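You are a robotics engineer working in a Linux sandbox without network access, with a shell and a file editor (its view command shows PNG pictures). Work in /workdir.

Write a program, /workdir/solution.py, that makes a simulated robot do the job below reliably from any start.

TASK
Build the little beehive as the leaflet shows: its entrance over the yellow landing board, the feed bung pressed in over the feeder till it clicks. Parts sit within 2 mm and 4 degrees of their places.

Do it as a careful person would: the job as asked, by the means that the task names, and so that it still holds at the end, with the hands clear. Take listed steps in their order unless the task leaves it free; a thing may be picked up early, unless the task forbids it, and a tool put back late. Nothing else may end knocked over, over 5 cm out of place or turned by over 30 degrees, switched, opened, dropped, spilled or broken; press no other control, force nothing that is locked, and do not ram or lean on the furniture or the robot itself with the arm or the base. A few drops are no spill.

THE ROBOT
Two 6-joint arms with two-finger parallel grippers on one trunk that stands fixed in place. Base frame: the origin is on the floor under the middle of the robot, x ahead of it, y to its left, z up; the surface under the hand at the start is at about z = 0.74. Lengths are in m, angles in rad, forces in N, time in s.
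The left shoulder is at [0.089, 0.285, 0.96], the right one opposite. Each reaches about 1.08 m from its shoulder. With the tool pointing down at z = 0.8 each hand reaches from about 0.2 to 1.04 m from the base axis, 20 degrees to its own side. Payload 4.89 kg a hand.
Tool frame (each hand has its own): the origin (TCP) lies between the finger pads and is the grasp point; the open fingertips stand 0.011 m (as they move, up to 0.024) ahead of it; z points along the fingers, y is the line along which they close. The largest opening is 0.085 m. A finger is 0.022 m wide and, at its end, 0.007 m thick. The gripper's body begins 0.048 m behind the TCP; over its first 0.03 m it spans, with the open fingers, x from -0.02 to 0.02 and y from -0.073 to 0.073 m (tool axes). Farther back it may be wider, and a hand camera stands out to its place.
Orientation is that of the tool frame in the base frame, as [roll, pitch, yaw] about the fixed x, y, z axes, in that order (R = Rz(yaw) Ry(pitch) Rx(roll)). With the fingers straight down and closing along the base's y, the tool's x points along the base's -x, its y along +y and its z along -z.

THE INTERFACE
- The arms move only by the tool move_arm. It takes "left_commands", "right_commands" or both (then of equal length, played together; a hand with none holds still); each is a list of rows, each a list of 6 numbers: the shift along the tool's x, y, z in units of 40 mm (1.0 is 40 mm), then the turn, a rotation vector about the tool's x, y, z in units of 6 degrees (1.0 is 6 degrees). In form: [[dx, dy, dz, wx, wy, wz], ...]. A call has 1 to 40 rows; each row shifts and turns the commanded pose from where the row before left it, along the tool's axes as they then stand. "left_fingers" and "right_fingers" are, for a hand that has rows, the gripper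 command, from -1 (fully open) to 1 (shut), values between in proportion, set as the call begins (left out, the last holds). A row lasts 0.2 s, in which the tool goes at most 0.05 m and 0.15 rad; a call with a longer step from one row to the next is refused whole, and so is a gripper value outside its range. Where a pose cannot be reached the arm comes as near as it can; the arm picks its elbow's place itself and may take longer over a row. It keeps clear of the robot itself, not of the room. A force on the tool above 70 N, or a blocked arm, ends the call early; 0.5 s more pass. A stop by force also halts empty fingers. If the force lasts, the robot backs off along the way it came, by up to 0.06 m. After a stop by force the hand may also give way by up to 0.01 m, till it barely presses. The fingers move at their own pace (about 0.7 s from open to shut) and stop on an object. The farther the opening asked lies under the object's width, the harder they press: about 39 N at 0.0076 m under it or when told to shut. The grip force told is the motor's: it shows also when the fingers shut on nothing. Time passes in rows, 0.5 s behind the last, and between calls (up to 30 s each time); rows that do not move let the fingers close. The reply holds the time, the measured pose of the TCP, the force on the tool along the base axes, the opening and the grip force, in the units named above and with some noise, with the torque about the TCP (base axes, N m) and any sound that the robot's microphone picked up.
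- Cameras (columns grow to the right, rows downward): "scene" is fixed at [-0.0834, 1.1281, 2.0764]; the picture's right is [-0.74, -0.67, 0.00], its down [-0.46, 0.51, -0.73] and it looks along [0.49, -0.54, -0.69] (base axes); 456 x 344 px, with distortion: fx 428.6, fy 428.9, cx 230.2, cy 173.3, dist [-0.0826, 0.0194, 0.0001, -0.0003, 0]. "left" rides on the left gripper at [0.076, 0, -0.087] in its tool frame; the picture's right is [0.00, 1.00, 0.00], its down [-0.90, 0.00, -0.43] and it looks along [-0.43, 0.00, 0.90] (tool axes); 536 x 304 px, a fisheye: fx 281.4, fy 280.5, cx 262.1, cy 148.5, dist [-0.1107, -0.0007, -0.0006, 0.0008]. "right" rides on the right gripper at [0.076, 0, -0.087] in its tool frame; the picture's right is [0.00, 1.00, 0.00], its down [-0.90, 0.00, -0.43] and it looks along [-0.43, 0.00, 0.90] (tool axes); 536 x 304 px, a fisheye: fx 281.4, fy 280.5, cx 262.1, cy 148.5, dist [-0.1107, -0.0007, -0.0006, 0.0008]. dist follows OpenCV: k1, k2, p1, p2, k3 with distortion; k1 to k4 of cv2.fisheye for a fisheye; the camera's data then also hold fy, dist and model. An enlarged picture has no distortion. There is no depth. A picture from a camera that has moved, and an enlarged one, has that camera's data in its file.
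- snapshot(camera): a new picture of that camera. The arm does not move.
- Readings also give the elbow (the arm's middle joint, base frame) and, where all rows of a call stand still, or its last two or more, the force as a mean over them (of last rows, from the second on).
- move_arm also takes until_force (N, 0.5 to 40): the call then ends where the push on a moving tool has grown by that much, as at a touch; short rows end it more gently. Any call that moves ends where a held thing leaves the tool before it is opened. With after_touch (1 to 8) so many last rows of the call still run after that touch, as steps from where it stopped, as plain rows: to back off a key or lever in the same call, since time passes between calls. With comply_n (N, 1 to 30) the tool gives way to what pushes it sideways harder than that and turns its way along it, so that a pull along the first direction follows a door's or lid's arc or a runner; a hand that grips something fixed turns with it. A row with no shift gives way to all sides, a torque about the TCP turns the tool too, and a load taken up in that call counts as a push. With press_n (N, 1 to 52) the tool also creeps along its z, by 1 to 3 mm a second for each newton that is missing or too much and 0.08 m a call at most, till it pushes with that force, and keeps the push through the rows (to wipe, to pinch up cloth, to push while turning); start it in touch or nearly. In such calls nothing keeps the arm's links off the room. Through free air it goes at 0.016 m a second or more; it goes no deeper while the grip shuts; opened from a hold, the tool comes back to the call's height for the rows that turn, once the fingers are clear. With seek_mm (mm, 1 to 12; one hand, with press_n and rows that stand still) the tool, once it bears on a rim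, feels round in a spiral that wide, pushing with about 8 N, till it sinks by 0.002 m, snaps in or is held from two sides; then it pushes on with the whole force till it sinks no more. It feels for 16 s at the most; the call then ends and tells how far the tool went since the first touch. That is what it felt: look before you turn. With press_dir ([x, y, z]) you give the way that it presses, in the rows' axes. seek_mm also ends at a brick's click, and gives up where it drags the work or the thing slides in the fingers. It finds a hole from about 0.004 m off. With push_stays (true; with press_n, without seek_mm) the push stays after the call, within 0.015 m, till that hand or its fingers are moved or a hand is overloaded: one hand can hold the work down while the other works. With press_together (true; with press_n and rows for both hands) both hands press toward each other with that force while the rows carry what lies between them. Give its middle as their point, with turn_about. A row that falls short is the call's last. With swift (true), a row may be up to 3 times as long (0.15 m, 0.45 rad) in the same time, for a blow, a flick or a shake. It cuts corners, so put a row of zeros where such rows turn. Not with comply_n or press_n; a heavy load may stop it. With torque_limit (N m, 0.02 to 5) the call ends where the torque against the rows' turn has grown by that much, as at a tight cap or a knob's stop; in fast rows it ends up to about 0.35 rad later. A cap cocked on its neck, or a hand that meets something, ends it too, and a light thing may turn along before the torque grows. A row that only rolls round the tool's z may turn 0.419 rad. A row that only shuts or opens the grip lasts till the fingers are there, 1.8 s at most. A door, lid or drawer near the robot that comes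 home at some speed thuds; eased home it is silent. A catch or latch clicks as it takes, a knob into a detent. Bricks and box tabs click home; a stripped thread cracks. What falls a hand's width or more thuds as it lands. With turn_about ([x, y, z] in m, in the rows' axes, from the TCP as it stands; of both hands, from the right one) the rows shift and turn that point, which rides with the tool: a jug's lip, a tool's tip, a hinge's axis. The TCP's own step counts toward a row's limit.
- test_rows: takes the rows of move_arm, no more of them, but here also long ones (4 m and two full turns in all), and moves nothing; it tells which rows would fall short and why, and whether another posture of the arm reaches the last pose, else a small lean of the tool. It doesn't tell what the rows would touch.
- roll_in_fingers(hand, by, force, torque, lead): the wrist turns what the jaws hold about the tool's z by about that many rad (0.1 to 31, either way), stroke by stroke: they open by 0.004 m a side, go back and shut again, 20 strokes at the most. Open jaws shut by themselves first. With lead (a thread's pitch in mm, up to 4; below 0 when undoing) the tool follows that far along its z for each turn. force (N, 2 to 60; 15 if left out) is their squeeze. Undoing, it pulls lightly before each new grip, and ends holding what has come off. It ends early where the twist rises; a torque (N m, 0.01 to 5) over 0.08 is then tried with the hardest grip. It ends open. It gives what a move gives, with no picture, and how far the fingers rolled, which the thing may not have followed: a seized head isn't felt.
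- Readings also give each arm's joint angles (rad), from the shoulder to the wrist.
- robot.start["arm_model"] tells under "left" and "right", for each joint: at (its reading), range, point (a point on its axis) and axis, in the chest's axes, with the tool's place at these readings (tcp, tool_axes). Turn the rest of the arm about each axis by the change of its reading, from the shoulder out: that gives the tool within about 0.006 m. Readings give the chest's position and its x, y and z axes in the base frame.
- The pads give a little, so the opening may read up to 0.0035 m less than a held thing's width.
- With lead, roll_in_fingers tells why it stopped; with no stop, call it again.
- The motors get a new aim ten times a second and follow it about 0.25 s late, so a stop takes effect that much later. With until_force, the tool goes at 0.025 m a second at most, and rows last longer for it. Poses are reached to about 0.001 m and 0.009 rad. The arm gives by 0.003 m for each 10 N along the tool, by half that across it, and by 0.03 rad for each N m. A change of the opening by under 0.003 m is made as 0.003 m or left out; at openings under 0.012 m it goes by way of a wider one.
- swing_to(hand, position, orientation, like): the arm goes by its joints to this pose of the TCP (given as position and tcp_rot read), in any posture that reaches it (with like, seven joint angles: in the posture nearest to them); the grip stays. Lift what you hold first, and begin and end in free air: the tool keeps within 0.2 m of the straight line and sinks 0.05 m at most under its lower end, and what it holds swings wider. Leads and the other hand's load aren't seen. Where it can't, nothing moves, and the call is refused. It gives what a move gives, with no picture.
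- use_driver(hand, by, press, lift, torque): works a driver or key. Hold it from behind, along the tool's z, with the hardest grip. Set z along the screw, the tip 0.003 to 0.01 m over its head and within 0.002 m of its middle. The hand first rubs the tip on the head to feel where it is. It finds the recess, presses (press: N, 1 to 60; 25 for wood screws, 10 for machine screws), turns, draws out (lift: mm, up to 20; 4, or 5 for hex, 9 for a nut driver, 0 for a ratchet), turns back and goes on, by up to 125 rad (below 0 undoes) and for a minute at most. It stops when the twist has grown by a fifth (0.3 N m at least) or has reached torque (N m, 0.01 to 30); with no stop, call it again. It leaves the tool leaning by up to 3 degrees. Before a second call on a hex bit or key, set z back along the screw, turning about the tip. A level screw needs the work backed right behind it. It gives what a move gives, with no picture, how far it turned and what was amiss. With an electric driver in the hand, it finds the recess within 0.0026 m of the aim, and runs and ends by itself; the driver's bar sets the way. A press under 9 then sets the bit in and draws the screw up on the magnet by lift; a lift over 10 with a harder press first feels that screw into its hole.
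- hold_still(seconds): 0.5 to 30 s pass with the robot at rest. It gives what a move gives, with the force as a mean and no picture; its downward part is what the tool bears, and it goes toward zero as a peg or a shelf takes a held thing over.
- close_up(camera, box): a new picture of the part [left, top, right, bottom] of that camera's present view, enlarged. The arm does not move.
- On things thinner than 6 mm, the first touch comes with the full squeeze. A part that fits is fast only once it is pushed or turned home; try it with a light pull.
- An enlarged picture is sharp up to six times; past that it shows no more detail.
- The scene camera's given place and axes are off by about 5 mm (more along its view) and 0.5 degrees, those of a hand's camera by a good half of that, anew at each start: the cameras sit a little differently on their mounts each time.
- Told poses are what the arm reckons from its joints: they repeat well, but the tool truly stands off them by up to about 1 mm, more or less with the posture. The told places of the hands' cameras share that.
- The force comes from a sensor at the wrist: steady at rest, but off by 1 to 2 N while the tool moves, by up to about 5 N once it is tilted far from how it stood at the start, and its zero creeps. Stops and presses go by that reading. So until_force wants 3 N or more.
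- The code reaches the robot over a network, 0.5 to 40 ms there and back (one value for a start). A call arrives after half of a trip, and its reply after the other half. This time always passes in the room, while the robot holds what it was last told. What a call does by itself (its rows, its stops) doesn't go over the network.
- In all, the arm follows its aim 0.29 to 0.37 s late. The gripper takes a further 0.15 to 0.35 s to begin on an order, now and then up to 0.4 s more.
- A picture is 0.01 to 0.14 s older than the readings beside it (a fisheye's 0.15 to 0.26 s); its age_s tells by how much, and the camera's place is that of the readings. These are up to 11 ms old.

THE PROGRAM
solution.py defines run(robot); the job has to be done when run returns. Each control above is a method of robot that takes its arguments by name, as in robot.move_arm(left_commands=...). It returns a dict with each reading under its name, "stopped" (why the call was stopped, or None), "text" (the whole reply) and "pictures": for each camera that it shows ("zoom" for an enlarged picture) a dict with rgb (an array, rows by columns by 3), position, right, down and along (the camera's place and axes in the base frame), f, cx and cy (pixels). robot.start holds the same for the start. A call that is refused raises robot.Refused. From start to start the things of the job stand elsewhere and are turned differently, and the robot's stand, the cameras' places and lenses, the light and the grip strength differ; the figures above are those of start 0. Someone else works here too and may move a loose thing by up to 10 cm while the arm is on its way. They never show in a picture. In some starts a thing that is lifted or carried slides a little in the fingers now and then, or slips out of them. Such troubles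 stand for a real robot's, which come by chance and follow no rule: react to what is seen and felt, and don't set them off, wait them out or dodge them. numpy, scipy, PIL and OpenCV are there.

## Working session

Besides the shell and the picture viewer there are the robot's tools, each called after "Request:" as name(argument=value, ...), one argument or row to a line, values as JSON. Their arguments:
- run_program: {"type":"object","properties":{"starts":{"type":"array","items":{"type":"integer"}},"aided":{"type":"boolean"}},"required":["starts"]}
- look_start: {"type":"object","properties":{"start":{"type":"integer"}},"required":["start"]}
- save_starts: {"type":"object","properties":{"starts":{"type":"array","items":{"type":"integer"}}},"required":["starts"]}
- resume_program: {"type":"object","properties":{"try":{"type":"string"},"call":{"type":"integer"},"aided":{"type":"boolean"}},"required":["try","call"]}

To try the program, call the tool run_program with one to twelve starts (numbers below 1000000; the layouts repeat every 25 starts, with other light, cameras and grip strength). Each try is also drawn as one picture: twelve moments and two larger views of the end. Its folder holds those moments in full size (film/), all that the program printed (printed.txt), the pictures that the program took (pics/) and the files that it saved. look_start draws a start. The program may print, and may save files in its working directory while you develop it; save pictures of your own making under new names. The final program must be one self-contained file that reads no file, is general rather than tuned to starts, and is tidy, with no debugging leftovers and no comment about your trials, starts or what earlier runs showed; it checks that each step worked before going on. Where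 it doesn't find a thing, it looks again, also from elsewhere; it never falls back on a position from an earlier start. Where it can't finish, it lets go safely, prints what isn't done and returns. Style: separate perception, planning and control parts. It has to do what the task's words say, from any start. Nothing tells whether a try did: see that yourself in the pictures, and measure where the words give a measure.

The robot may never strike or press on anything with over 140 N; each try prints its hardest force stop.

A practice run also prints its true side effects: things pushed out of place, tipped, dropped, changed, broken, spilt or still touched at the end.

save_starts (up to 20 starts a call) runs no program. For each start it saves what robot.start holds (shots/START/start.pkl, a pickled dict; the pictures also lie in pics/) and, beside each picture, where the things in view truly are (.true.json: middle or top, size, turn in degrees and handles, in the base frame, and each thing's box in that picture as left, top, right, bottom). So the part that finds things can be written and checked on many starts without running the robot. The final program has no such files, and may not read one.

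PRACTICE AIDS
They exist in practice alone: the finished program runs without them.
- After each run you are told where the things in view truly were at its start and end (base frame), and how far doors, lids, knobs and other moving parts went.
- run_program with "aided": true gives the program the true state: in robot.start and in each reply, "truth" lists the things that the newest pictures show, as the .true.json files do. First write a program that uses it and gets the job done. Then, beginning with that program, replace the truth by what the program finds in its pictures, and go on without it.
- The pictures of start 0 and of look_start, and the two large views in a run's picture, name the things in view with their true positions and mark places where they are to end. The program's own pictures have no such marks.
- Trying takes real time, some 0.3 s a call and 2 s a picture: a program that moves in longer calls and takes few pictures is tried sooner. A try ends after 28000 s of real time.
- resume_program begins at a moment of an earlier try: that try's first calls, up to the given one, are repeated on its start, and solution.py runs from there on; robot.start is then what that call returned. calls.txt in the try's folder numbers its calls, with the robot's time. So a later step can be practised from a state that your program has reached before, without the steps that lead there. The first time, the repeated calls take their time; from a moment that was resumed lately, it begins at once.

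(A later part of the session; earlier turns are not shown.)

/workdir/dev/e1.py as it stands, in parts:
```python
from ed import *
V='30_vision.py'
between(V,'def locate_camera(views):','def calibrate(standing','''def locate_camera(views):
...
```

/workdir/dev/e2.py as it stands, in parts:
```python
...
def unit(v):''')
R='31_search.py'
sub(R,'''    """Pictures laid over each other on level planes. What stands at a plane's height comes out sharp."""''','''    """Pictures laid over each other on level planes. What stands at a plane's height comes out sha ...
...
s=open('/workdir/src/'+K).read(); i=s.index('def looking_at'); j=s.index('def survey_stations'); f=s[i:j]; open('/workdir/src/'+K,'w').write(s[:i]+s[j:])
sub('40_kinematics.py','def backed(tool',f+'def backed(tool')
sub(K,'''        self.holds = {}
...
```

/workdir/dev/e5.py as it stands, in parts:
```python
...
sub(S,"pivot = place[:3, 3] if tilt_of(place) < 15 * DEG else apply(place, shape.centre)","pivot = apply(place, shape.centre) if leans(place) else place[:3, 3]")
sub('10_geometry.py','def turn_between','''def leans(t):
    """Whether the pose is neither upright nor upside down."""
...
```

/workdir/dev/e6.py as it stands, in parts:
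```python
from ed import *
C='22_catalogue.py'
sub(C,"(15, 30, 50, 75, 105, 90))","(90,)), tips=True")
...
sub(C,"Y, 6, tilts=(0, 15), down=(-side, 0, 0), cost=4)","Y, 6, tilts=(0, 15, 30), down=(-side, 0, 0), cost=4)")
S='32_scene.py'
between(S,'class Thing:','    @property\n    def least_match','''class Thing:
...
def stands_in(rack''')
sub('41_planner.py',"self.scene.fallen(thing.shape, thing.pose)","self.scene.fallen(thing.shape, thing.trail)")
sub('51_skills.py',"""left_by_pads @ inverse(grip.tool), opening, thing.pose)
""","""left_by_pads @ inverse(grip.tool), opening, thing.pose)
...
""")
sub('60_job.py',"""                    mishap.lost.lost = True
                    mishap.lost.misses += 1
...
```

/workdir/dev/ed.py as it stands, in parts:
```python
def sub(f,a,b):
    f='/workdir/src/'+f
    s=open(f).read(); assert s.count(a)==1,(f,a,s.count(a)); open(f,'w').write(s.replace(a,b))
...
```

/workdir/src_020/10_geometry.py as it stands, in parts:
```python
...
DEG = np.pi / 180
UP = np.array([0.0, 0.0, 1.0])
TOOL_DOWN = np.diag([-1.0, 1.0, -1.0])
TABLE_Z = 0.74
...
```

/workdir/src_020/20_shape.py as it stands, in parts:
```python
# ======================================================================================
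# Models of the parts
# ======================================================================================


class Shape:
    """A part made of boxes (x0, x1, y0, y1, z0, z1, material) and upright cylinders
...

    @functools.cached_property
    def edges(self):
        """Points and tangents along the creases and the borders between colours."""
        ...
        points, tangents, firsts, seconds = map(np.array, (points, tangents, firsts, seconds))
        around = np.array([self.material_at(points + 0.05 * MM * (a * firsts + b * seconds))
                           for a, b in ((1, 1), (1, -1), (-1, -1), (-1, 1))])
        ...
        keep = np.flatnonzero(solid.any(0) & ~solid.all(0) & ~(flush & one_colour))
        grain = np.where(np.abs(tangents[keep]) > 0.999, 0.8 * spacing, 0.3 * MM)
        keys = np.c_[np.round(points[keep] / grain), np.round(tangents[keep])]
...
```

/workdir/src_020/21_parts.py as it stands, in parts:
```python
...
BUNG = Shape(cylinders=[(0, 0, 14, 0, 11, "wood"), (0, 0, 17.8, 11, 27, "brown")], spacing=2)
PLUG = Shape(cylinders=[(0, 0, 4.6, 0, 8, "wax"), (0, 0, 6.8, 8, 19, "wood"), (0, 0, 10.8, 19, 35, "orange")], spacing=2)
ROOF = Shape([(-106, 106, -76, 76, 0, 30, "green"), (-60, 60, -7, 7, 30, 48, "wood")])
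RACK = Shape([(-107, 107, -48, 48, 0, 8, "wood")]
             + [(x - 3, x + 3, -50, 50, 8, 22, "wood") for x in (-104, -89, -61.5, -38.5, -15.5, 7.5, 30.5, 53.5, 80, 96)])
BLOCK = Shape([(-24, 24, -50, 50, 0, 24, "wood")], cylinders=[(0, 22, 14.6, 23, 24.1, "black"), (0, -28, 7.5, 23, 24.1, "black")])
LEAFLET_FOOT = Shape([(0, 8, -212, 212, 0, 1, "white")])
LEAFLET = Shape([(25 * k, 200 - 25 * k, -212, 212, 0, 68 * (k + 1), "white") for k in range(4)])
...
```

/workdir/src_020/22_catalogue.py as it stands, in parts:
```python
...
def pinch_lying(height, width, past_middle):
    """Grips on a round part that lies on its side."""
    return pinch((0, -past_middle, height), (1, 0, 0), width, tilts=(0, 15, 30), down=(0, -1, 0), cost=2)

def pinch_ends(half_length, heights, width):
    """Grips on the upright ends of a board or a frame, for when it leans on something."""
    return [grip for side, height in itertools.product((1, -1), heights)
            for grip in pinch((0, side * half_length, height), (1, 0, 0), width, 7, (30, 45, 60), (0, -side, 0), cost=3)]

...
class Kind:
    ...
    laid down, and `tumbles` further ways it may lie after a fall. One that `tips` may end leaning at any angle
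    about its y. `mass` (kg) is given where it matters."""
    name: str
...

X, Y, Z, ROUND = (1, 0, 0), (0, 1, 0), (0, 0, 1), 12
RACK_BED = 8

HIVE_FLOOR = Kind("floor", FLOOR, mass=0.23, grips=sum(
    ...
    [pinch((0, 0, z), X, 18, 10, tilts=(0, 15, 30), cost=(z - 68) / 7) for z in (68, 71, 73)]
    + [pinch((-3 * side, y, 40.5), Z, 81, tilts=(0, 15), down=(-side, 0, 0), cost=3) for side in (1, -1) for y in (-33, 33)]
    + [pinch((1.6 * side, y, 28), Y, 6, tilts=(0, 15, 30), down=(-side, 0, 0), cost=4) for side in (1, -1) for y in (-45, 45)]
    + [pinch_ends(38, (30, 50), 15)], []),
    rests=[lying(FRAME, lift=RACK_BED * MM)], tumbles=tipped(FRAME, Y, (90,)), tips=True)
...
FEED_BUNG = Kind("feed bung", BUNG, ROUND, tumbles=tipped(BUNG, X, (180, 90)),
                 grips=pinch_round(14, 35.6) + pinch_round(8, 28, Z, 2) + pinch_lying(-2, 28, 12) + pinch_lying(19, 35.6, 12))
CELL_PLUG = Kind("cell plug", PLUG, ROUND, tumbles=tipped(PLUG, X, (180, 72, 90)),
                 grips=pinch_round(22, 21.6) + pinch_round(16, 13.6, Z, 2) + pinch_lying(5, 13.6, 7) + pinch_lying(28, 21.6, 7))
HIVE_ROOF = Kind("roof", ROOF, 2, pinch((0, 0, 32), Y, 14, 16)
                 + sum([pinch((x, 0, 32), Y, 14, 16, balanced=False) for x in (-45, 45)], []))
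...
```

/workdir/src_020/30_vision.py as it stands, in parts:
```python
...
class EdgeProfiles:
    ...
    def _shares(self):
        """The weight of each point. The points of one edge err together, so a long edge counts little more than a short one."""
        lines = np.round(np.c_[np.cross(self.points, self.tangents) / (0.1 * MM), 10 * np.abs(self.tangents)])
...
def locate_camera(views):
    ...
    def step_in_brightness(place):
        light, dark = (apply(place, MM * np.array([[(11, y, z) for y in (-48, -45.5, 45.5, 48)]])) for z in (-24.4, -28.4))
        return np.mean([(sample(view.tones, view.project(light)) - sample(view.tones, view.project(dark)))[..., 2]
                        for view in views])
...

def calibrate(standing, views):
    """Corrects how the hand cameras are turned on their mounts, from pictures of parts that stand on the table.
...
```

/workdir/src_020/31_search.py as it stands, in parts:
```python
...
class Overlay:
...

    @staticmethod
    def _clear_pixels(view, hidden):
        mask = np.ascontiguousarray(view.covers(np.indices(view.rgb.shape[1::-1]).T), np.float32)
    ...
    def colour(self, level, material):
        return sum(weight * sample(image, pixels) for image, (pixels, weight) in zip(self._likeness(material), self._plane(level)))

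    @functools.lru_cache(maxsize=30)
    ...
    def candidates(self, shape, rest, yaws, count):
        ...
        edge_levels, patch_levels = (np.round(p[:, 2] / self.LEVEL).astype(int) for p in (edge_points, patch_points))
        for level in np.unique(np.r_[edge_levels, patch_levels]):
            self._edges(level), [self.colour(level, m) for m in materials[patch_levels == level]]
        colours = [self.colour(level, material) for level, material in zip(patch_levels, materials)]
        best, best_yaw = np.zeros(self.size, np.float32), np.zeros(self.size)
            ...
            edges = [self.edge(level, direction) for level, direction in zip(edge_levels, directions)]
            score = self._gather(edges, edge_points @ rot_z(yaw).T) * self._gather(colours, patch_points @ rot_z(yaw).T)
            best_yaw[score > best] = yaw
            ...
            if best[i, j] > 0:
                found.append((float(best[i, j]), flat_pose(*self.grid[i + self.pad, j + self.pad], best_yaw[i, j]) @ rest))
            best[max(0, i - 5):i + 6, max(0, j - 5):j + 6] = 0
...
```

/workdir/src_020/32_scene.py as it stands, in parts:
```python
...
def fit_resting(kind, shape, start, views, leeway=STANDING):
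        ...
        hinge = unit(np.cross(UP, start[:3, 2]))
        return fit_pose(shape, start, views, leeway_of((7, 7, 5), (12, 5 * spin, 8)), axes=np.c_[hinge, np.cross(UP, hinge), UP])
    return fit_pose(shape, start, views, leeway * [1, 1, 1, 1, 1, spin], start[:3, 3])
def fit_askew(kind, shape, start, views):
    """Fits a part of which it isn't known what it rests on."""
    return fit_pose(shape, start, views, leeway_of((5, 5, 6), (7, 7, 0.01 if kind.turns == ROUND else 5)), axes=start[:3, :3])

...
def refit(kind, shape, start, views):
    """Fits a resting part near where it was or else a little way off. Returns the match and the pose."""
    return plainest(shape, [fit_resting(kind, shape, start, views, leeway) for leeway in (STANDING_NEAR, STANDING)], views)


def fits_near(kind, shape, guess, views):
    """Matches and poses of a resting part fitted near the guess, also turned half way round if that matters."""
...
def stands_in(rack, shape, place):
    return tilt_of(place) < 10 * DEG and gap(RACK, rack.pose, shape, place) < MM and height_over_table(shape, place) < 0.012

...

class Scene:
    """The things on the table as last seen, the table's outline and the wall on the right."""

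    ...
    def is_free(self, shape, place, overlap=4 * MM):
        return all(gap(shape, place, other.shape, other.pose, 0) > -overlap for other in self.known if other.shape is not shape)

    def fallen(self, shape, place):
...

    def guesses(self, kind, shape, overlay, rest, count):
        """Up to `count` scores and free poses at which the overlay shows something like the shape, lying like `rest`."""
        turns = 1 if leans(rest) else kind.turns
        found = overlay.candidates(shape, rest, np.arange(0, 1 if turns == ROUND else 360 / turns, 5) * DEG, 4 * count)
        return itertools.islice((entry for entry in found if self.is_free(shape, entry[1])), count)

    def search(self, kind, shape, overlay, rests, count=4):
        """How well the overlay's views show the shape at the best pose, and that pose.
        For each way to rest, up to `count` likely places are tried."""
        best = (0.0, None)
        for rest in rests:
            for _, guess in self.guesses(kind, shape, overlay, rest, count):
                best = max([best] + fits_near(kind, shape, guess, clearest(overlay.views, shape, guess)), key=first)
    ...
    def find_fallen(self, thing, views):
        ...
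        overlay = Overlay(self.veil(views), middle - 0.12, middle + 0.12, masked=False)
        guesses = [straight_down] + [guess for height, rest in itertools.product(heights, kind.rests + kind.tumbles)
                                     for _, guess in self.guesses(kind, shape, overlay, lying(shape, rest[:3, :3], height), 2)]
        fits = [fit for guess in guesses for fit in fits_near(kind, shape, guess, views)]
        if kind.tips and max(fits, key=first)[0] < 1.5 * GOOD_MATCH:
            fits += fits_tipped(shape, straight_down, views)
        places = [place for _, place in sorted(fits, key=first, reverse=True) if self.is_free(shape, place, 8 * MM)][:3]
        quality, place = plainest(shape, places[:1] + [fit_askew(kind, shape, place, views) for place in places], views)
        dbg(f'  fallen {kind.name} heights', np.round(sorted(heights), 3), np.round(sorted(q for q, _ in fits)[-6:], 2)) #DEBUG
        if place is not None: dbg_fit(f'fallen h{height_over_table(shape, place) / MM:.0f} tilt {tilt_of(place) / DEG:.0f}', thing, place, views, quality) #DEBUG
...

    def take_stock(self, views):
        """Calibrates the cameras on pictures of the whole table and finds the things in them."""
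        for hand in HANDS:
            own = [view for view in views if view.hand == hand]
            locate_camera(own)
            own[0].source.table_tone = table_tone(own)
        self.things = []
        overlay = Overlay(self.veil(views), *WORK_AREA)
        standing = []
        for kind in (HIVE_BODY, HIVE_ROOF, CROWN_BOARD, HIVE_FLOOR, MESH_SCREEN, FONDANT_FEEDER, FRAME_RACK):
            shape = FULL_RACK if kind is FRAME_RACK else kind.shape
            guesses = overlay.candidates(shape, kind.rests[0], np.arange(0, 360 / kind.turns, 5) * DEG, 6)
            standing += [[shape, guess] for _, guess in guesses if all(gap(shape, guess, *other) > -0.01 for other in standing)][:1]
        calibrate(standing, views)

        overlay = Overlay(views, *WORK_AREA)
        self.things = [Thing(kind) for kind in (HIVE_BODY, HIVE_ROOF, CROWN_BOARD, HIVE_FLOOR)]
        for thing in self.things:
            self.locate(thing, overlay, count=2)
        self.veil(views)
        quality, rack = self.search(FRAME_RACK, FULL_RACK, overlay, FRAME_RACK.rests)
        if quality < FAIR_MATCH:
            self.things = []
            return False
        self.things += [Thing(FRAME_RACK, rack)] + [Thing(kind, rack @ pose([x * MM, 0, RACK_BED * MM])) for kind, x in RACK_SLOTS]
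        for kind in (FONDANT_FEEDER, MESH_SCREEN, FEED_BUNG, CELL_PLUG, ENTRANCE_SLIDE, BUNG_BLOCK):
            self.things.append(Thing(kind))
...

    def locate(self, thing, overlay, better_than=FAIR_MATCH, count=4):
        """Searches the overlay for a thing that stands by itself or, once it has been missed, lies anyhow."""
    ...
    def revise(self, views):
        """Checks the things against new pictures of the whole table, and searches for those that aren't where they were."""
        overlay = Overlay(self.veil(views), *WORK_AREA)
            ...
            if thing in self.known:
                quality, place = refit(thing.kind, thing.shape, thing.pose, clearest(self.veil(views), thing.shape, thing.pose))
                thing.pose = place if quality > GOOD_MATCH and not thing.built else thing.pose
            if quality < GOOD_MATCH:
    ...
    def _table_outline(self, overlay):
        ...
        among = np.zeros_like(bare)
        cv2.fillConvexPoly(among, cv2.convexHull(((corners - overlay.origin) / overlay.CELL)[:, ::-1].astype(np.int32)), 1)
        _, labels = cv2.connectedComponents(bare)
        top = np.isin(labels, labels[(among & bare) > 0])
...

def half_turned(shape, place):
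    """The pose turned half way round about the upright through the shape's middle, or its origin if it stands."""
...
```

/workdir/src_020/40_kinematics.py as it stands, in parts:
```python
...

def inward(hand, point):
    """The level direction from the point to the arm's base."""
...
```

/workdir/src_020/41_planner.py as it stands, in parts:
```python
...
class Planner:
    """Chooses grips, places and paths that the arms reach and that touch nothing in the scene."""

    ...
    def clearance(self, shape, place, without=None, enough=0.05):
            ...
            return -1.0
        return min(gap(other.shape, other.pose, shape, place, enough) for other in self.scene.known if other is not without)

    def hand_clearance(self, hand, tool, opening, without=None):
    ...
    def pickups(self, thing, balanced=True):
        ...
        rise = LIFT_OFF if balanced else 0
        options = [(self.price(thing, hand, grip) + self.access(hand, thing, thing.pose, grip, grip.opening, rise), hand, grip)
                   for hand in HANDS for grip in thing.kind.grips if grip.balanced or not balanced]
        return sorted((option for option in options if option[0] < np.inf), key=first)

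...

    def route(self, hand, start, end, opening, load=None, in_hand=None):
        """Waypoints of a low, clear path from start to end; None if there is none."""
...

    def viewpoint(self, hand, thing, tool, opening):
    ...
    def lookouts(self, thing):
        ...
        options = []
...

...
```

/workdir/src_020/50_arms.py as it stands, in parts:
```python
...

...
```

```bash
cd /workdir/dev; cat > tidy1.py <<'EOF'
from ed import *

# ---------------- shape
f='20_shape.py'
between(f,'''    @functools.cached_property
    def edges(self):''','''        around = np.array(''','''    def _rims(self):
        """Points along all edges of the boxes, cylinders and holes, with the tangent and two directions across it."""
        axes = np.eye(3)
        for (low, high), k in itertools.product(zip(self.box_low, self.box_high), range(3)):
            i, j = (k + 1) % 3, (k + 2) % 3
            count = int((high[k] - low[k]) / self.spacing)
            along = low[k] + (np.arange(count) + 0.5) * (high[k] - low[k]) / max(count, 1)
            for a, b, t in itertools.product((low[i], high[i]), (low[j], high[j]), along):
                yield a * axes[i] + b * axes[j] + t * axes[k], axes[k], axes[i], axes[j]
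        for x, y, r, z0, z1 in [c for c, _ in self.cylinders] + self.holes:
            angles = np.linspace(0, 2 * np.pi, max(16, int(4 * np.pi * r / self.spacing)), endpoint=False)
            for z, angle in itertools.product((z0, z1), angles):
                out = np.array([np.cos(angle), np.sin(angle), 0])
                yield np.array([x, y, z]) + r * out, np.cross(UP, out), out, UP

    @functools.cached_property
    def edges(self):
        """Points and tangents along the creases and the borders between colours."""
        points, tangents, firsts, seconds = map(np.array, zip(*self._rims()))
''')
sub(f,'0.8 * spacing, 0.3 * MM)','0.8 * self.spacing, 0.3 * MM)')

# ---------------- parts
f='21_parts.py'
sub(f,'''(0, 0, 10.8, 19, 35, "orange")], spacing=2)''','''(0, 0, 10.8, 19, 35, "orange")],
             spacing=2)''')
sub(f,'''             + [(x - 3, x + 3, -50, 50, 8, 22, "wood") for x in (''','''             + [(x - 3, x + 3, -50, 50, 8, 22, "wood")
                for x in (''')
sub(f,'''0, 24, "wood")], cylinders=[(0, 22,''','''0, 24, "wood")],
              cylinders=[(0, 22,''')

# ---------------- catalogue
f='22_catalogue.py'
sub(f,'''    return [grip for side, height in itertools.product((1, -1), heights)
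            for grip in pinch((0, side * half_length, height), (1, 0, 0), width, 7, (30, 45, 60), (0, -side, 0), cost=3)]''',
'''    return [grip for side, height in itertools.product((1, -1), heights)
            for grip in pinch((0, side * half_length, height), X, width, 7, (30, 45, 60), (0, -side, 0), cost=3)]''')
sub(f,'pinch((0, -past_middle, height), (1, 0, 0), width','pinch((0, -past_middle, height), X, width')
sub(f,'''X, Y, Z, ROUND = (1, 0, 0), (0, 1, 0), (0, 0, 1), 12
RACK_BED = 8
''','''ROUND = 12
RACK_BED = 8
''')
sub('10_geometry.py','UP = np.array([0.0, 0.0, 1.0])\n','X, Y, Z = (1, 0, 0), (0, 1, 0), (0, 0, 1)\nUP = np.array(Z, float)\n')
sub(f,'''down=(-side, 0, 0), cost=3) for side in (1, -1) for y in (-33, 33)]''','''down=(-side, 0, 0), cost=3)
       for side in (1, -1) for y in (-33, 33)]''')
sub(f,'''down=(-side, 0, 0), cost=4) for side in (1, -1) for y in (-45, 45)]''','''down=(-side, 0, 0), cost=4)
       for side in (1, -1) for y in (-45, 45)]''')
sub(f,'''pinch_round(8, 28, Z, 2) + pinch_lying''','''pinch_round(8, 28, Z, 2)
                 + pinch_lying''')
sub(f,'''pinch_round(16, 13.6, Z, 2) + pinch_lying''','''pinch_round(16, 13.6, Z, 2)
                 + pinch_lying''')
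sub(f,'''    about its y. `mass` (kg) is given where it matters."""''','''    about its y. `mass` (kg) is given where it matters. A round part counts as one of ROUND turns."""''')

# ---------------- vision
f='30_vision.py'
sub(f,'''"""The weight of each point. The points of one edge err together, so a long edge counts little more than a short one."""''',
 '''"""The weight of each point. Those of one edge err together, so a long edge counts little more than a short."""''')
sub(f,'''        light, dark = (apply(place, MM * np.array([[(11, y, z) for y in (-48, -45.5, 45.5, 48)]])) for z in (-24.4, -28.4))''',
'''        light, dark = (apply(place, MM * np.array([[(11, y, z) for y in (-48, -45.5, 45.5, 48)]]))
                       for z in (-24.4, -28.4))''')
f='31_search.py'
sub(f,'''        return sum(weight * sample(image, pixels) for image, (pixels, weight) in zip(self._likeness(material), self._plane(level)))''',
'''        return sum(weight * sample(image, pixels)
                   for image, (pixels, weight) in zip(self._likeness(material), self._plane(level)))''')
sub(f,'''                found.append((float(best[i, j]), flat_pose(*self.grid[i + self.pad, j + self.pad], best_yaw[i, j]) @ rest))''',
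'''                x, y = self.grid[i + self.pad, j + self.pad]
                found.append((float(best[i, j]), flat_pose(x, y, best_yaw[i, j]) @ rest))''')
sub(f,'''        for level in np.unique(np.r_[edge_levels, patch_levels]):
            self._edges(level), [self.colour(level, m) for m in materials[patch_levels == level]]
''','''        # Fill the caches level by level, so that each plane is laid out only once.
        for level in np.unique(np.r_[edge_levels, patch_levels]):
            self._edges(level)
            for material in materials[patch_levels == level]:
                self.colour(level, material)
''')
sub(f,'''            score = self._gather(edges, edge_points @ rot_z(yaw).T) * self._gather(colours, patch_points @ rot_z(yaw).T)''',
'''            turn = rot_z(yaw).T
            score = self._gather(edges, edge_points @ turn) * self._gather(colours, patch_points @ turn)''')

# ---------------- scene
f='32_scene.py'
sub(f,'''        return fit_pose(shape, start, views, leeway_of((7, 7, 5), (12, 5 * spin, 8)), axes=np.c_[hinge, np.cross(UP, hinge), UP])''',
'''        axes = np.c_[hinge, np.cross(UP, hinge), UP]
        return fit_pose(shape, start, views, leeway_of((7, 7, 5), (12, 5 * spin, 8)), axes=axes)''')
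sub(f,'''    return fit_pose(shape, start, views, leeway_of((5, 5, 6), (7, 7, 0.01 if kind.turns == ROUND else 5)), axes=start[:3, :3])''',
'''    spin = 0.01 if kind.turns == ROUND else 5
    return fit_pose(shape, start, views, leeway_of((5, 5, 6), (7, 7, spin)), axes=start[:3, :3])''')
sub(f,'''    return plainest(shape, [fit_resting(kind, shape, start, views, leeway) for leeway in (STANDING_NEAR, STANDING)], views)''',
'''    places = [fit_resting(kind, shape, start, views, leeway) for leeway in (STANDING_NEAR, STANDING)]
    return plainest(shape, places, views)''')
sub(f,'''    return tilt_of(place) < 10 * DEG and gap(RACK, rack.pose, shape, place) < MM and height_over_table(shape, place) < 0.012''',
'''    return (tilt_of(place) < 10 * DEG and gap(RACK, rack.pose, shape, place) < MM
            and height_over_table(shape, place) < 12 * MM)''')
sub(f,'''        return all(gap(shape, place, other.shape, other.pose, 0) > -overlap for other in self.known if other.shape is not shape)''',
'''        return all(gap(shape, place, other.shape, other.pose, 0) > -overlap
                   for other in self.known if other.shape is not shape)''')
between(f,'    def guesses(self','    def search(self','''    def guesses(self, kind, shape, overlay, rest, count):
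        """Up to `count` free poses at which the overlay shows something like the shape, lying like `rest`."""
        turns = 1 if leans(rest) else kind.turns
        yaws = np.arange(0, 1 if turns == ROUND else 360 / turns, 5) * DEG
        found = (place for _, place in overlay.candidates(shape, rest, yaws, 4 * count)
                 if self.is_free(shape, place) and (self.table is None or self.on_table(shape, place, -0.025)))
        return itertools.islice(found, count)

''')
sub(f,'for _, guess in self.guesses(kind, shape, overlay, rest, count):','for guess in self.guesses(kind, shape, overlay, rest, count):')
sub(f,'''        guesses = [straight_down] + [guess for height, rest in itertools.product(heights, kind.rests + kind.tumbles)
                                     for _, guess in self.guesses(kind, shape, overlay, lying(shape, rest[:3, :3], height), 2)]
''','''        guesses = [straight_down]
        for height, rest in itertools.product(heights, kind.rests + kind.tumbles):
            guesses += self.guesses(kind, shape, overlay, lying(shape, rest[:3, :3], height), 2)
''')
sub(f,'''        places = [place for _, place in sorted(fits, key=first, reverse=True) if self.is_free(shape, place, 8 * MM)][:3]
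        quality, place = plainest(shape, places[:1] + [fit_askew(kind, shape, place, views) for place in places], views)
''','''        fits.sort(key=first, reverse=True)
        places = [place for _, place in fits if self.is_free(shape, place, 8 * MM)][:3]
        askew = [fit_askew(kind, shape, place, views) for place in places]
        quality, place = plainest(shape, places[:1] + askew, views)
''')
between(f,'    def take_stock(self, views):','    def locate(self','''    def take_stock(self, views):
        """Finds the things in pictures of the whole table. Tells whether that worked."""
        self.things, self.table = [], None
        calibrate_cameras(self.veil(views))
        overlay = Overlay(views, *WORK_AREA)
        self.things = [Thing(kind) for kind in (HIVE_BODY, HIVE_ROOF, CROWN_BOARD, HIVE_FLOOR)]
        for thing in self.things:
            self.locate(thing, overlay, count=2)
        self.veil(views)
        quality, rack = self.search(FRAME_RACK, FULL_RACK, overlay, FRAME_RACK.rests)
        if quality < FAIR_MATCH:
            self.things = []
            return False
        self.things.append(Thing(FRAME_RACK, rack))
        self.things += [Thing(kind, rack @ pose([x * MM, 0, RACK_BED * MM])) for kind, x in RACK_SLOTS]
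        for kind in (FONDANT_FEEDER, MESH_SCREEN, FEED_BUNG, CELL_PLUG, ENTRANCE_SLIDE, BUNG_BLOCK):
            self.things.append(Thing(kind))
            self.locate(self.things[-1], overlay, count=3)
        behind = Overlay(views, np.array([0.9, -0.5]), np.array([1.18, 0.5]), 0.23)
        feet = behind.candidates(LEAFLET_FOOT, np.eye(4), np.arange(-20, 21, 2) * DEG, 6)
        self.things += [Thing(LEAFLET_STAND, foot) for _, foot in feet if self.is_free(LEAFLET, foot)][:1]
        self.table = self._table_outline(overlay)
        self.wall_y = self.table[:, 0, 1].min() - WALL_BEYOND_TABLE
        return True

''')
sub(f,'''class Scene:
''','''def calibrate_cameras(views):
    """Learns how the hands' cameras sit and how they see the table, from pictures of the whole table."""
    for hand in HANDS:
        own = [view for view in views if view.hand == hand]
        locate_camera(own)
        own[0].source.table_tone = table_tone(own)
    overlay, standing = Overlay(views, *WORK_AREA), []
    for kind in (HIVE_BODY, HIVE_ROOF, CROWN_BOARD, HIVE_FLOOR, MESH_SCREEN, FONDANT_FEEDER, FRAME_RACK):
        shape = FULL_RACK if kind is FRAME_RACK else kind.shape
        guesses = overlay.candidates(shape, kind.rests[0], np.arange(0, 360 / kind.turns, 5) * DEG, 6)
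        free = [guess for _, guess in guesses if all(gap(shape, guess, *other) > -0.01 for other in standing)]
        standing += [[shape, guess] for guess in free[:1]]
    aim_cameras(standing, views)


class Scene:
''')
sub('30_vision.py','def calibrate(standing, views):','def aim_cameras(standing, views):')
sub(f,'''"""Checks the things against new pictures of the whole table, and searches for those that aren't where they were."""''',
 '''"""Checks the things against new pictures of the whole table, and searches for those that have moved."""''')
sub(f,'''                quality, place = refit(thing.kind, thing.shape, thing.pose, clearest(self.veil(views), thing.shape, thing.pose))
''','''                best_views = clearest(self.veil(views), thing.shape, thing.pose)
                quality, place = refit(thing.kind, thing.shape, thing.pose, best_views)
''')
sub(f,'''        cv2.fillConvexPoly(among, cv2.convexHull(((corners - overlay.origin) / overlay.CELL)[:, ::-1].astype(np.int32)), 1)
''','''        cells = (corners - overlay.origin) / overlay.CELL
        cv2.fillConvexPoly(among, cv2.convexHull(cells[:, ::-1].astype(np.int32)), 1)
''')
s=open('/workdir/src/'+f).read(); i=s.index('def half_turned'); ht=s[i:].rstrip()+'\n\n\n'; s=s[:i]
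s=s.replace('def fits_near(',ht+'def fits_near('); open('/workdir/src/'+f,'w').write(s)

# ---------------- planner
f='41_planner.py'
sub(f,'''        return min(gap(other.shape, other.pose, shape, place, enough) for other in self.scene.known if other is not without)''',
'''        return min(gap(other.shape, other.pose, shape, place, enough)
                   for other in self.scene.known if other is not without)''')
sub(f,'''        options = [(self.price(thing, hand, grip) + self.access(hand, thing, thing.pose, grip, grip.opening, rise), hand, grip)
                   for hand in HANDS for grip in thing.kind.grips if grip.balanced or not balanced]
''','''        options = []
        for hand, grip in itertools.product(HANDS, thing.kind.grips):
            if grip.balanced or not balanced:
                cost = self.price(thing, hand, grip) + self.access(hand, thing, thing.pose, grip, grip.opening, rise)
                options.append((cost, hand, grip))
''')
i0='    def route(self, hand, start, end, opening, load=None, in_hand=None):'
between(f,i0,'    def viewpoint(self','')
sub(f,'''                options.append((sum(cost - 25 * eye[2] for cost, eye, _ in three) - 30 * spread, hand, [s[2] for s in three]))''',
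'''                total = sum(cost - 25 * eye[2] for cost, eye, _ in three) - 30 * spread
                options.append((total, hand, [tool for _, _, tool in three]))''')
sub(f,'''            options.append((max(strain(hand, shifted(tool, rise * UP)) for rise in (0, 0.04)) + 10 * tilt + 0.1 * abs(wrap(yaw)), tool))''',
'''            effort = max(strain(hand, shifted(tool, rise * UP)) for rise in (0, 0.04))
            options.append((effort + 10 * tilt + 0.1 * abs(wrap(yaw)), tool))''')
sub(f,'''        places = [flat_pose(x, y, yaw * DEG) for x in np.arange(0.68, 0.87, 0.02) for y in np.arange(-0.14, 0.17, 0.02)
                  for yaw in range(0, 360, 15)]''','''        places = [flat_pose(x, y, yaw * DEG) for x in np.arange(0.68, 0.87, 0.02)
                  for y in np.arange(-0.14, 0.17, 0.02) for yaw in range(0, 360, 15)]''')
sub(f,'''            reach = np.max([np.linalg.norm((apply(place, WORK_POINTS) - arm_base(hand))[:, :2], axis=1) for hand in HANDS], axis=0)''',
'''            reach = np.max([reach_to(hand, apply(place, WORK_POINTS)) for hand in HANDS], axis=0)''')
sub('40_kinematics.py','def inward(hand, point):','''def reach_to(hand, points):
    """The level distance from the arm's base to each point."""
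    return np.linalg.norm((points - arm_base(hand))[..., :2], axis=-1)


def inward(hand, point):''')
sub(f,'''                reach = min(np.linalg.norm((place[:3, 3] - arm_base(hand))[:2]) for hand in HANDS)
                options.append((2 * distance(place, thing.pose) + (max(0, reach - 0.8) / 0.05) ** 2 + 0.1 * abs(wrap(yaw)), place))''',
'''                stretch = max(0, min(reach_to(hand, place[:3, 3]) for hand in HANDS) - 0.8) / 0.05
                options.append((2 * distance(place, thing.pose) + stretch ** 2 + 0.1 * abs(wrap(yaw)), place))''')
sub(f,'''                if (self.scene.on_table(thing.shape, place, 10 * MM) and self.clearance(thing.shape, place, thing, room) > room
''','''                if (self.scene.on_table(thing.shape, place, 10 * MM)
                        and self.clearance(thing.shape, place, thing, room) > room
''')
between(f,'        back = [origin] if height_over','    @staticmethod\n    def _holds_at','''        is_free = height_over_table(thing.shape, origin) < 2 * MM < self.clearance(thing.shape, origin, thing)
        spots = [itertools.islice(self.spots(thing, rest[:3, :3]), 60)
                 for rest in thing.kind.rests + thing.kind.tumbles[::-1]]
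        moves = (self.put_down(hand, thing, grip, [spot]) for spot in itertools.chain([origin] * int(is_free), *spots))
        return next(filter(None, moves), None)

''')
sub(f,'''        placings = [self.put_down(hand, thing, grip, goals, step) for hand in HANDS for grip in thing.kind.grips if grip.balanced]''',
'''        placings = [self.put_down(hand, thing, grip, goals, step)
                    for hand in HANDS for grip in thing.kind.grips if grip.balanced]''')
sub(f,'''                    cost += strain(hand, tool) / 4 if self.hand_clearance(hand, tool, grip.opening, thing) > 0.02 else np.inf''',
'''                    is_clear = self.hand_clearance(hand, tool, grip.opening, thing) > 0.02
                    cost += strain(hand, tool) / 4 if is_clear else np.inf''')
sub(f,'"""Chooses grips, places and paths that the arms reach and that touch nothing in the scene."""','"""Chooses grips and places that the arms reach and at which they touch nothing else in the scene."""')
open('/workdir/src/42_router.py','w').write('''class Router:
    """Finds clear paths for a hand with this opening. `load` is the thing it holds, at the pose `in_hand`."""

    def __init__(self, planner, hand, opening, load=None, in_hand=None):
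        self.planner, self.hand, self.opening, self.load, self.in_hand = planner, hand, opening, load, in_hand

    def route(self, start, end):
        """Waypoints of a low, clear path from start to end; None if there is none."""
        over_start, over_end = list(self._above(start)), list(self._above(end))
        for margin in (15 * MM, 6 * MM) if self.load else (40 * MM, 15 * MM, 6 * MM):
            way = self._join(over_start, over_end, margin)
            if way:
                return way + [end]
        way = self._join(over_start, self._beside(end), 6 * MM) or self._join(self._beside(start), over_end, 6 * MM)
        return way and way + [end]

    def _room(self, tool):
        least = self.planner.hand_clearance(self.hand, tool, self.opening, self.load)
        if self.load:
            shape, place = self.load.shape, tool @ self.in_hand
            least = min(least, self.planner.clearance(shape, place, self.load), height_over_table(shape, place))
        return least

    def _is_clear(self, start, end, margin):
        return all(strain(self.hand, tool) < np.inf and self._room(tool) >= margin
                   for tool in [start] + glide(self.hand, start, end, 0.02, 0.1))

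    def _above(self, tool):
        """Heights and poses over the tool pose, drawn in towards the shoulder where the reach needs it."""
        least = min(2 * MM, self._room(tool))
        for rise in (0, 0.02, 0.045, 0.075, 0.11, 0.15, 0.2):
            for pull in (0, 0.02, 0.04, 0.07, 0.1):
                top = shifted(tool, rise * UP + pull * inward(self.hand, tool[:3, 3]))
                rooms = map(self._room, glide(self.hand, tool, top, 0.015))
                if strain(self.hand, top) < np.inf and (pull == 0 or min(rooms) >= least):
                    yield rise, top
                    break

    def _beside(self, tool):
        """Distances and poses level with the tool pose, with a clear way to it."""
        for heading, length in itertools.product(np.arange(-105, 106, 15) * DEG, (0.08, 0.16)):
            aside = shifted(tool, length * rot_z(heading) @ inward(self.hand, tool[:3, 3]))
            if self._is_clear(tool, aside, 4 * MM):
                yield length, aside

    def _join(self, starts, ends, margin):
        """The clear way between the cheapest of the starts and of the ends that have one."""
        starts, ends = ([(cost, tool) for cost, tool in choices if self._is_clear(tool, tool, margin)]
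                        for choices in (starts, ends))
        pairs = sorted(((cost_a + cost_b, a, b) for cost_a, a in starts for cost_b, b in ends), key=first)
        for _, a, b in pairs[:60]:
            middle = blend(a, b, 0.5)
            for way in ([a, b], [a, shifted(middle, 0.08 * inward(self.hand, middle[:3, 3])), b]):
                if all(self._is_clear(p, q, margin) for p, q in zip(way, way[1:])):
                    return way
        return None


''')

# ---------------- arms
f='50_arms.py'
mishap='''class Mishap(Exception):
    """Something went wrong that a new look and a new try may mend. `lost` is a thing to look for then."""

    def __init__(self, text, lost=None):
        super().__init__(text)
        self.lost = lost


'''
sub('51_skills.py',mishap,'')
sub(f,'def rows_through(poses):',mishap+'def rows_through(poses):')
sub(f,'''        return pose(self.state[hand + "_position"], Rotation.from_euler("xyz", self.state[hand + "_tcp_rot"]).as_matrix())''',
'''        rotation = Rotation.from_euler("xyz", self.state[hand + "_tcp_rot"])
        return pose(self.state[hand + "_position"], rotation.as_matrix())''')
sub(f,'''    def tool(self, hand):''','''    def _call(self, control, **arguments):
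        try:
            return control(**arguments)
        except self.robot.Refused as refusal:
            raise Mishap(f"the robot refused a call ({refusal})") from refusal

    def tool(self, hand):''')
sub(f,'''        for first in range(0, count, 40):
            chunk = {hand: [self.aim[hand]] + poses[first:first + 40] for hand, poses in paths.items()}
            self.state = self.robot.move_arm(**{hand + "_commands": rows_through(poses)
                                                for hand, poses in chunk.items()}, **options)
''','''        for done in range(0, count, MOST_ROWS):
            chunk = {hand: [self.aim[hand]] + poses[done:done + MOST_ROWS] for hand, poses in paths.items()}
            rows = {hand + "_commands": rows_through(poses) for hand, poses in chunk.items()}
            self.state = self._call(self.robot.move_arm, **rows, **options)
''')
sub(f,'''# ======================================================================================


class Mishap''','''# ======================================================================================

MOST_ROWS = 40


class Mishap''')
sub(f,'''    def rest(self, seconds=0.5):
        self.state = self.robot.hold_still(seconds=seconds)
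        self.settled = True

''','')
sub(f,'''            self.rest()
''','''            self.state, self.settled = self._call(self.robot.hold_still, seconds=0.5), True
''')
sub(f,'''            picture = self.robot.snapshot(camera=hand)["pictures"][hand]
        else:
            picture = self.robot.close_up(camera=hand, box=[int(v) for v in np.r_[low, high]])["pictures"]["zoom"]
        return self._view(hand, picture)
''','''            return self._view(hand, self._call(self.robot.snapshot, camera=hand)["pictures"][hand])
        box = [int(v) for v in np.r_[low, high]]
        return self._view(hand, self._call(self.robot.close_up, camera=hand, box=box)["pictures"]["zoom"])
''')

# ---------------- skills
f='51_skills.py'
between(f,'    stations = [{hand: pose([x + ahead','class Skills:','''    spots = (0.65, 0, 0.44, -0.12), (0.65, 0, 0.14, -0.36), (0.85, 6, 0.14, -0.38), (0.85, 6, 0.44, -0.12)
    straight = [{hand: pose([x + ahead, y + aside, 1.08 - lower], rot_y(-tilt * DEG) @ TOOL_DOWN)
                 for hand, y in zip(HANDS, ys)} for x, tilt, *ys in spots]
    turned = [{hand: looking_at([0.76 + ahead, SIDE[hand] * 0.25 + aside, 0.8], 0.3, heading * DEG, 15 * DEG)
               for hand in HANDS} for heading in (85, -85)]
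    return straight + turned


''')
sub(f,'''        way = self.planner.route(hand, self.arms.aim[hand], tool, opening, hold and hold.thing, hold and hold.in_hand)
''','''        router = Router(self.planner, hand, opening, hold and hold.thing, hold and hold.in_hand)
        way = router.route(self.arms.aim[hand], tool)
''')
sub(f,'''        quality, place = plainest(thing.shape, [fit_pose(thing.shape, tool @ hold.in_hand, views, leeway, tool[:3, 3], level)
                                                for leeway in (AS_GRIPPED, GRIPPED_ASIDE)], views)
''','''        fits = [fit_pose(thing.shape, tool @ hold.in_hand, views, leeway, tool[:3, 3], level)
                for leeway in (AS_GRIPPED, GRIPPED_ASIDE)]
        quality, place = plainest(thing.shape, fits, views)
''')
sub(f,'''        place = fit_pose(thing.shape, thing.pose, views, leeway_of((5, 5, 2), (3, 3, 3)), axes=self.arms.tool(taker)[:3, :3])
''','''        place = fit_pose(thing.shape, thing.pose, views, IN_OTHER_HAND, axes=self.arms.tool(taker)[:3, :3])
''')
sub(f,'HOVER = 10 * MM\n','IN_OTHER_HAND = leeway_of((5, 5, 2), (3, 3, 3))\nHOVER = 10 * MM\n')
sub(f,'''        weight = 10 * thing.kind.mass
        bears = self.move(hand, shifted(self.arms.aim[hand], -(over() + beyond) * UP), step=step, until_force=force + weight)
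''','''        lowest = shifted(self.arms.aim[hand], -(over() + beyond) * UP)
        bears = self.move(hand, lowest, step=step, until_force=force + 10 * thing.kind.mass)
''')
s=open('/workdir/src/'+f).read(); i=s.index('    def pass_over'); j=s.index('    # ---- putting')
t=s[i:j].replace('first','giving').replace('second','taking'); open('/workdir/src/'+f,'w').write(s[:i]+t+s[j:])
sub(f,'''        seated = depth / 2 if step.clicks else np.clip(depth / 10, 2 * MM, 4 * MM)
''','''        seated = depth / 2 if step.clicks else 1.5 * MM if move.drop else np.clip(depth / 10, 2 * MM, 4 * MM)
''')

# ---------------- job
f='60_job.py'
between(f,'        try:\n            while jobs:','    def persist(self','''        try:
            while jobs:
                self.persist(jobs[0][1])
                del jobs[0]
            print("The hive is built.")
        except Mishap as mishap:
            print(f"Giving up, as {mishap}. Not done:", ", ".join(name for name, _ in jobs))
        finally:
            self.withdraw()

''')
s=open('/workdir/src/'+f).read().replace('suppress(Mishap, self.arms.robot.Refused)','suppress(Mishap)'); open('/workdir/src/'+f,'w').write(s)
sub(f,'''        for thing in self.scene.missing:
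            raise Mishap(f"the {thing.kind.name} is not to be seen", thing)
''','''        if self.scene.missing:
            thing = self.scene.missing[0]
            raise Mishap(f"the {thing.kind.name} is not to be seen", thing)
''')
sub(f,'''            if distance(thing.pose, goal) < 3 * MM and turn_between(thing.pose, goal) < 3 * DEG and thing.kind is WAX_FRAME:
''','''            fell_into_seat = distance(thing.pose, goal) < 3 * MM and turn_between(thing.pose, goal) < 3 * DEG
            if fell_into_seat and thing.kind is WAX_FRAME:
''')
EOF
python3 tidy1.py && cd .. && ./build.sh && awk 'length>120 && !/#DEBUG/ {print FILENAME":"FNR": "$0}' src/*.py; grep -n "\.route(\|calibrate(\|\.rest(" dev/*.py src/*.py | grep -v tidy1 | head -20; cat dev/st2.py dev/pl2.py
```

```text
dev/e1.py:3:between(V,'def locate_camera(views):','def calibrate(standing','''def locate_camera(views):
dev/pl.py:21:    r=P.route(m.hand,a,b,m.grip.width,th,inverse(m.grip.tool))
dev/v.py:12:    calibrate([[sh,p] for n,sh,p in T if n in ('hive floor','crown board','hive roof','fondant feeder','mesh screen','wax frame')],vs)
dev/v2.py:13:    t0=time.time(); calibrate(st,use)
src/51_skills.py:68:        way = router.route(self.arms.aim[hand], tool)
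from load import *
from st import errors
import resource,time
for a in sys.argv[1:]:
    run,n=a.split(':'); vs,sc=getsurvey(run,int(n),True); t0=time.time()
    import builtins; globals()['dbg']=lambda *a:None
    import load; load.dbg=lambda *a:None
    ok=sc.take_stock(vs)
    print(a,ok,round(time.time()-t0),'s',round(resource.getrusage(0).ru_maxrss/1e3),'MB',[t.kind.name for t in sc.things if t.lost],*errors(type('S',(),{'things':sc.known}),int(run.split('start')[1])),sep=', ')
from pl import *
# planning for fallen things, offline
for s in map(int,sys.argv[1:]):
    sc=scene_of(s); P=Planner(sc); fl=sc.of(HIVE_FLOOR)[0]
    P.site=P.choose_site()
    for th in P.in_the_way(): sc.things.remove(th)
    fl.pose=P.site; fl.built=True; out=[]
    rng=np.random.default_rng(s)
    for st in STEPS:
        c=[t for t in sc.of(st.kind) if t.loose]
        if not c: continue
        th=c[0]; goals=st.goals(sc.of(st.host)[0].pose); p0=th.pose
        cases=[]
        if st.kind in (FEED_BUNG,CELL_PLUG):
            for k in range(3):
                while True:
                    p=flat_pose(*(p0[:2,3]+rng.normal(size=2)*0.03),rng.uniform(0,6.28))@st.kind.tumbles[0]
                    if sc.is_free(th.shape,p,0): break
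                cases.append(('lie',p))
        if st.kind in (WAX_FRAME,DIVISION_BOARD) and st.seat[0]>0:
            for sg in (1,-1):
                if st.kind is WAX_FRAME:
                    q=sc.fallen(th.shape,shifted(nudged(p0,np.r_[0,0,0,p0[:3,1]*sg*np.pi/2]),0.1*UP+sg*0.01*p0[:3,0])); cases.append((f'flat{height_over_table(th.shape,q)/MM:.0f}',q))
                q=p0
                for a in range(1,50):
                    q2=nudged(shifted(p0,15*MM*UP+sg*8*MM*p0[:3,0]),np.r_[0,0,0,p0[:3,1]*sg*a*DEG])
                    if not all(gap(th.shape,q2,o.shape,o.pose)>0 for o in sc.known if o is not th and o.kind is not FRAME_RACK): cases.append((f'lean{a}',q)); break
                    q=q2
        for tag,p in cases:
            th.pose=p; t0=time.time(); m=P.transfer(th,goals,st); r='direct '+desc(m,th) if m else None
            if not m:
                h=P.hand_over(th,goals,st)
                if h: r='over '+desc(h[0],th)+f' w{h[0].grip.width/MM:.0f}'
            if not r:
                a=P.set_aside(th,lambda:P.transfer(th,goals,st)); r='stage '+desc(a,th) if a else f'FAIL({len(P.pickups(th))})'
            out.append(f'{st.kind.name[:4]} {tag} {r} look{len(P.lookouts(th)[1])} {time.time()-t0:.0f}s')
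        th.pose=p0
        if st.kind is WAX_FRAME:
            m=P.transfer(th,goals,st); out.append('frame '+(desc(m,th)+f' z{m.grip.tool[2,3]/MM:.0f}' if m else 'none'))
        th.pose=goals[0]; th.built=True
    print(s,*out,sep=' | ',flush=True)
```

```bash
cd /workdir/dev; sed -i 's/r=P.route(m.hand,a,b,m.grip.width,th,inverse(m.grip.tool))/r=Router(P,m.hand,m.grip.width,th,inverse(m.grip.tool)).route(a,b)/' pl.py; (python3 st2.py 017_start29:1 018_start33:1 2>&1 | cut -c1-600) & (python3 pl.py 12 13 2>&1 | cut -c1-900); wait
```

```text
12 | 57s | site [0.72 0.04] 90 | aside mes r30:2.3[ 0.72 -0.5 ] | aside fee r10:0.8[ 0.87 -0.47] | flo l10:2.1 | mes r30:4.1 | bod l0:0.7 | over l17:3.1 | ent r45:2.1 | div l0:0.0 | fee r10:1.0 | wax l0:2.5d8 | wax l0:1.4 | wax l0:3.4d12 | cro r0:1.0 | fee r0:1.4 | cel r0:1.3 | roo r15:0.9
13 | 44s | site [0.72 0.  ] 0 | aside mes l0:1.2[0.67 0.45] | flo r10:1.2 | mes l0:0.5 | bod l0:1.5 | over l17:1.8 | ent r50:0.5 | div l0:0.3 | fee l10:2.1 | wax l0:2.8d8 | wax l0:1.7 | wax l0:3.7d12 | cro r0:0.3 | fee r0:1.3 | cel r0:1.4 | roo r0:0.3
017_start29:1, True, 52, s, 629, MB, [], body 0.2/0.2, roof 0.1/0.1, crown 0.2/0.1, floor 0.8/0.5, rack 0.5/0.3, divis 0.4/0.3, wax f 0.1/0.3, wax f 0.5/0.3, wax f 0.1/0.3, feede 0.4/0.0, mesh  0.5/0.6, feed  0.6/0.0, cell  0.9/0.0, entra 2.7/3.3, bung  0.6/0.5, leafl@[ 1.05 -0.17]
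018_start33:1, True, 56, s, 826, MB, [], body 0.7/0.5, roof 1.0/0.3, crown 0.6/0.2, floor 0.7/0.7, rack 1.3/0.5, divis 1.2/0.5, wax f 1.0/0.5, wax f 1.2/0.5, wax f 1.1/0.5, feede 1.1/0.7, mesh  0.5/0.4, feed  0.8/0.0, cell  0.7/0.0, entra 3.6/2.7, bung  1.0/0.1, leafl@[ 1.04 -0.23]
```

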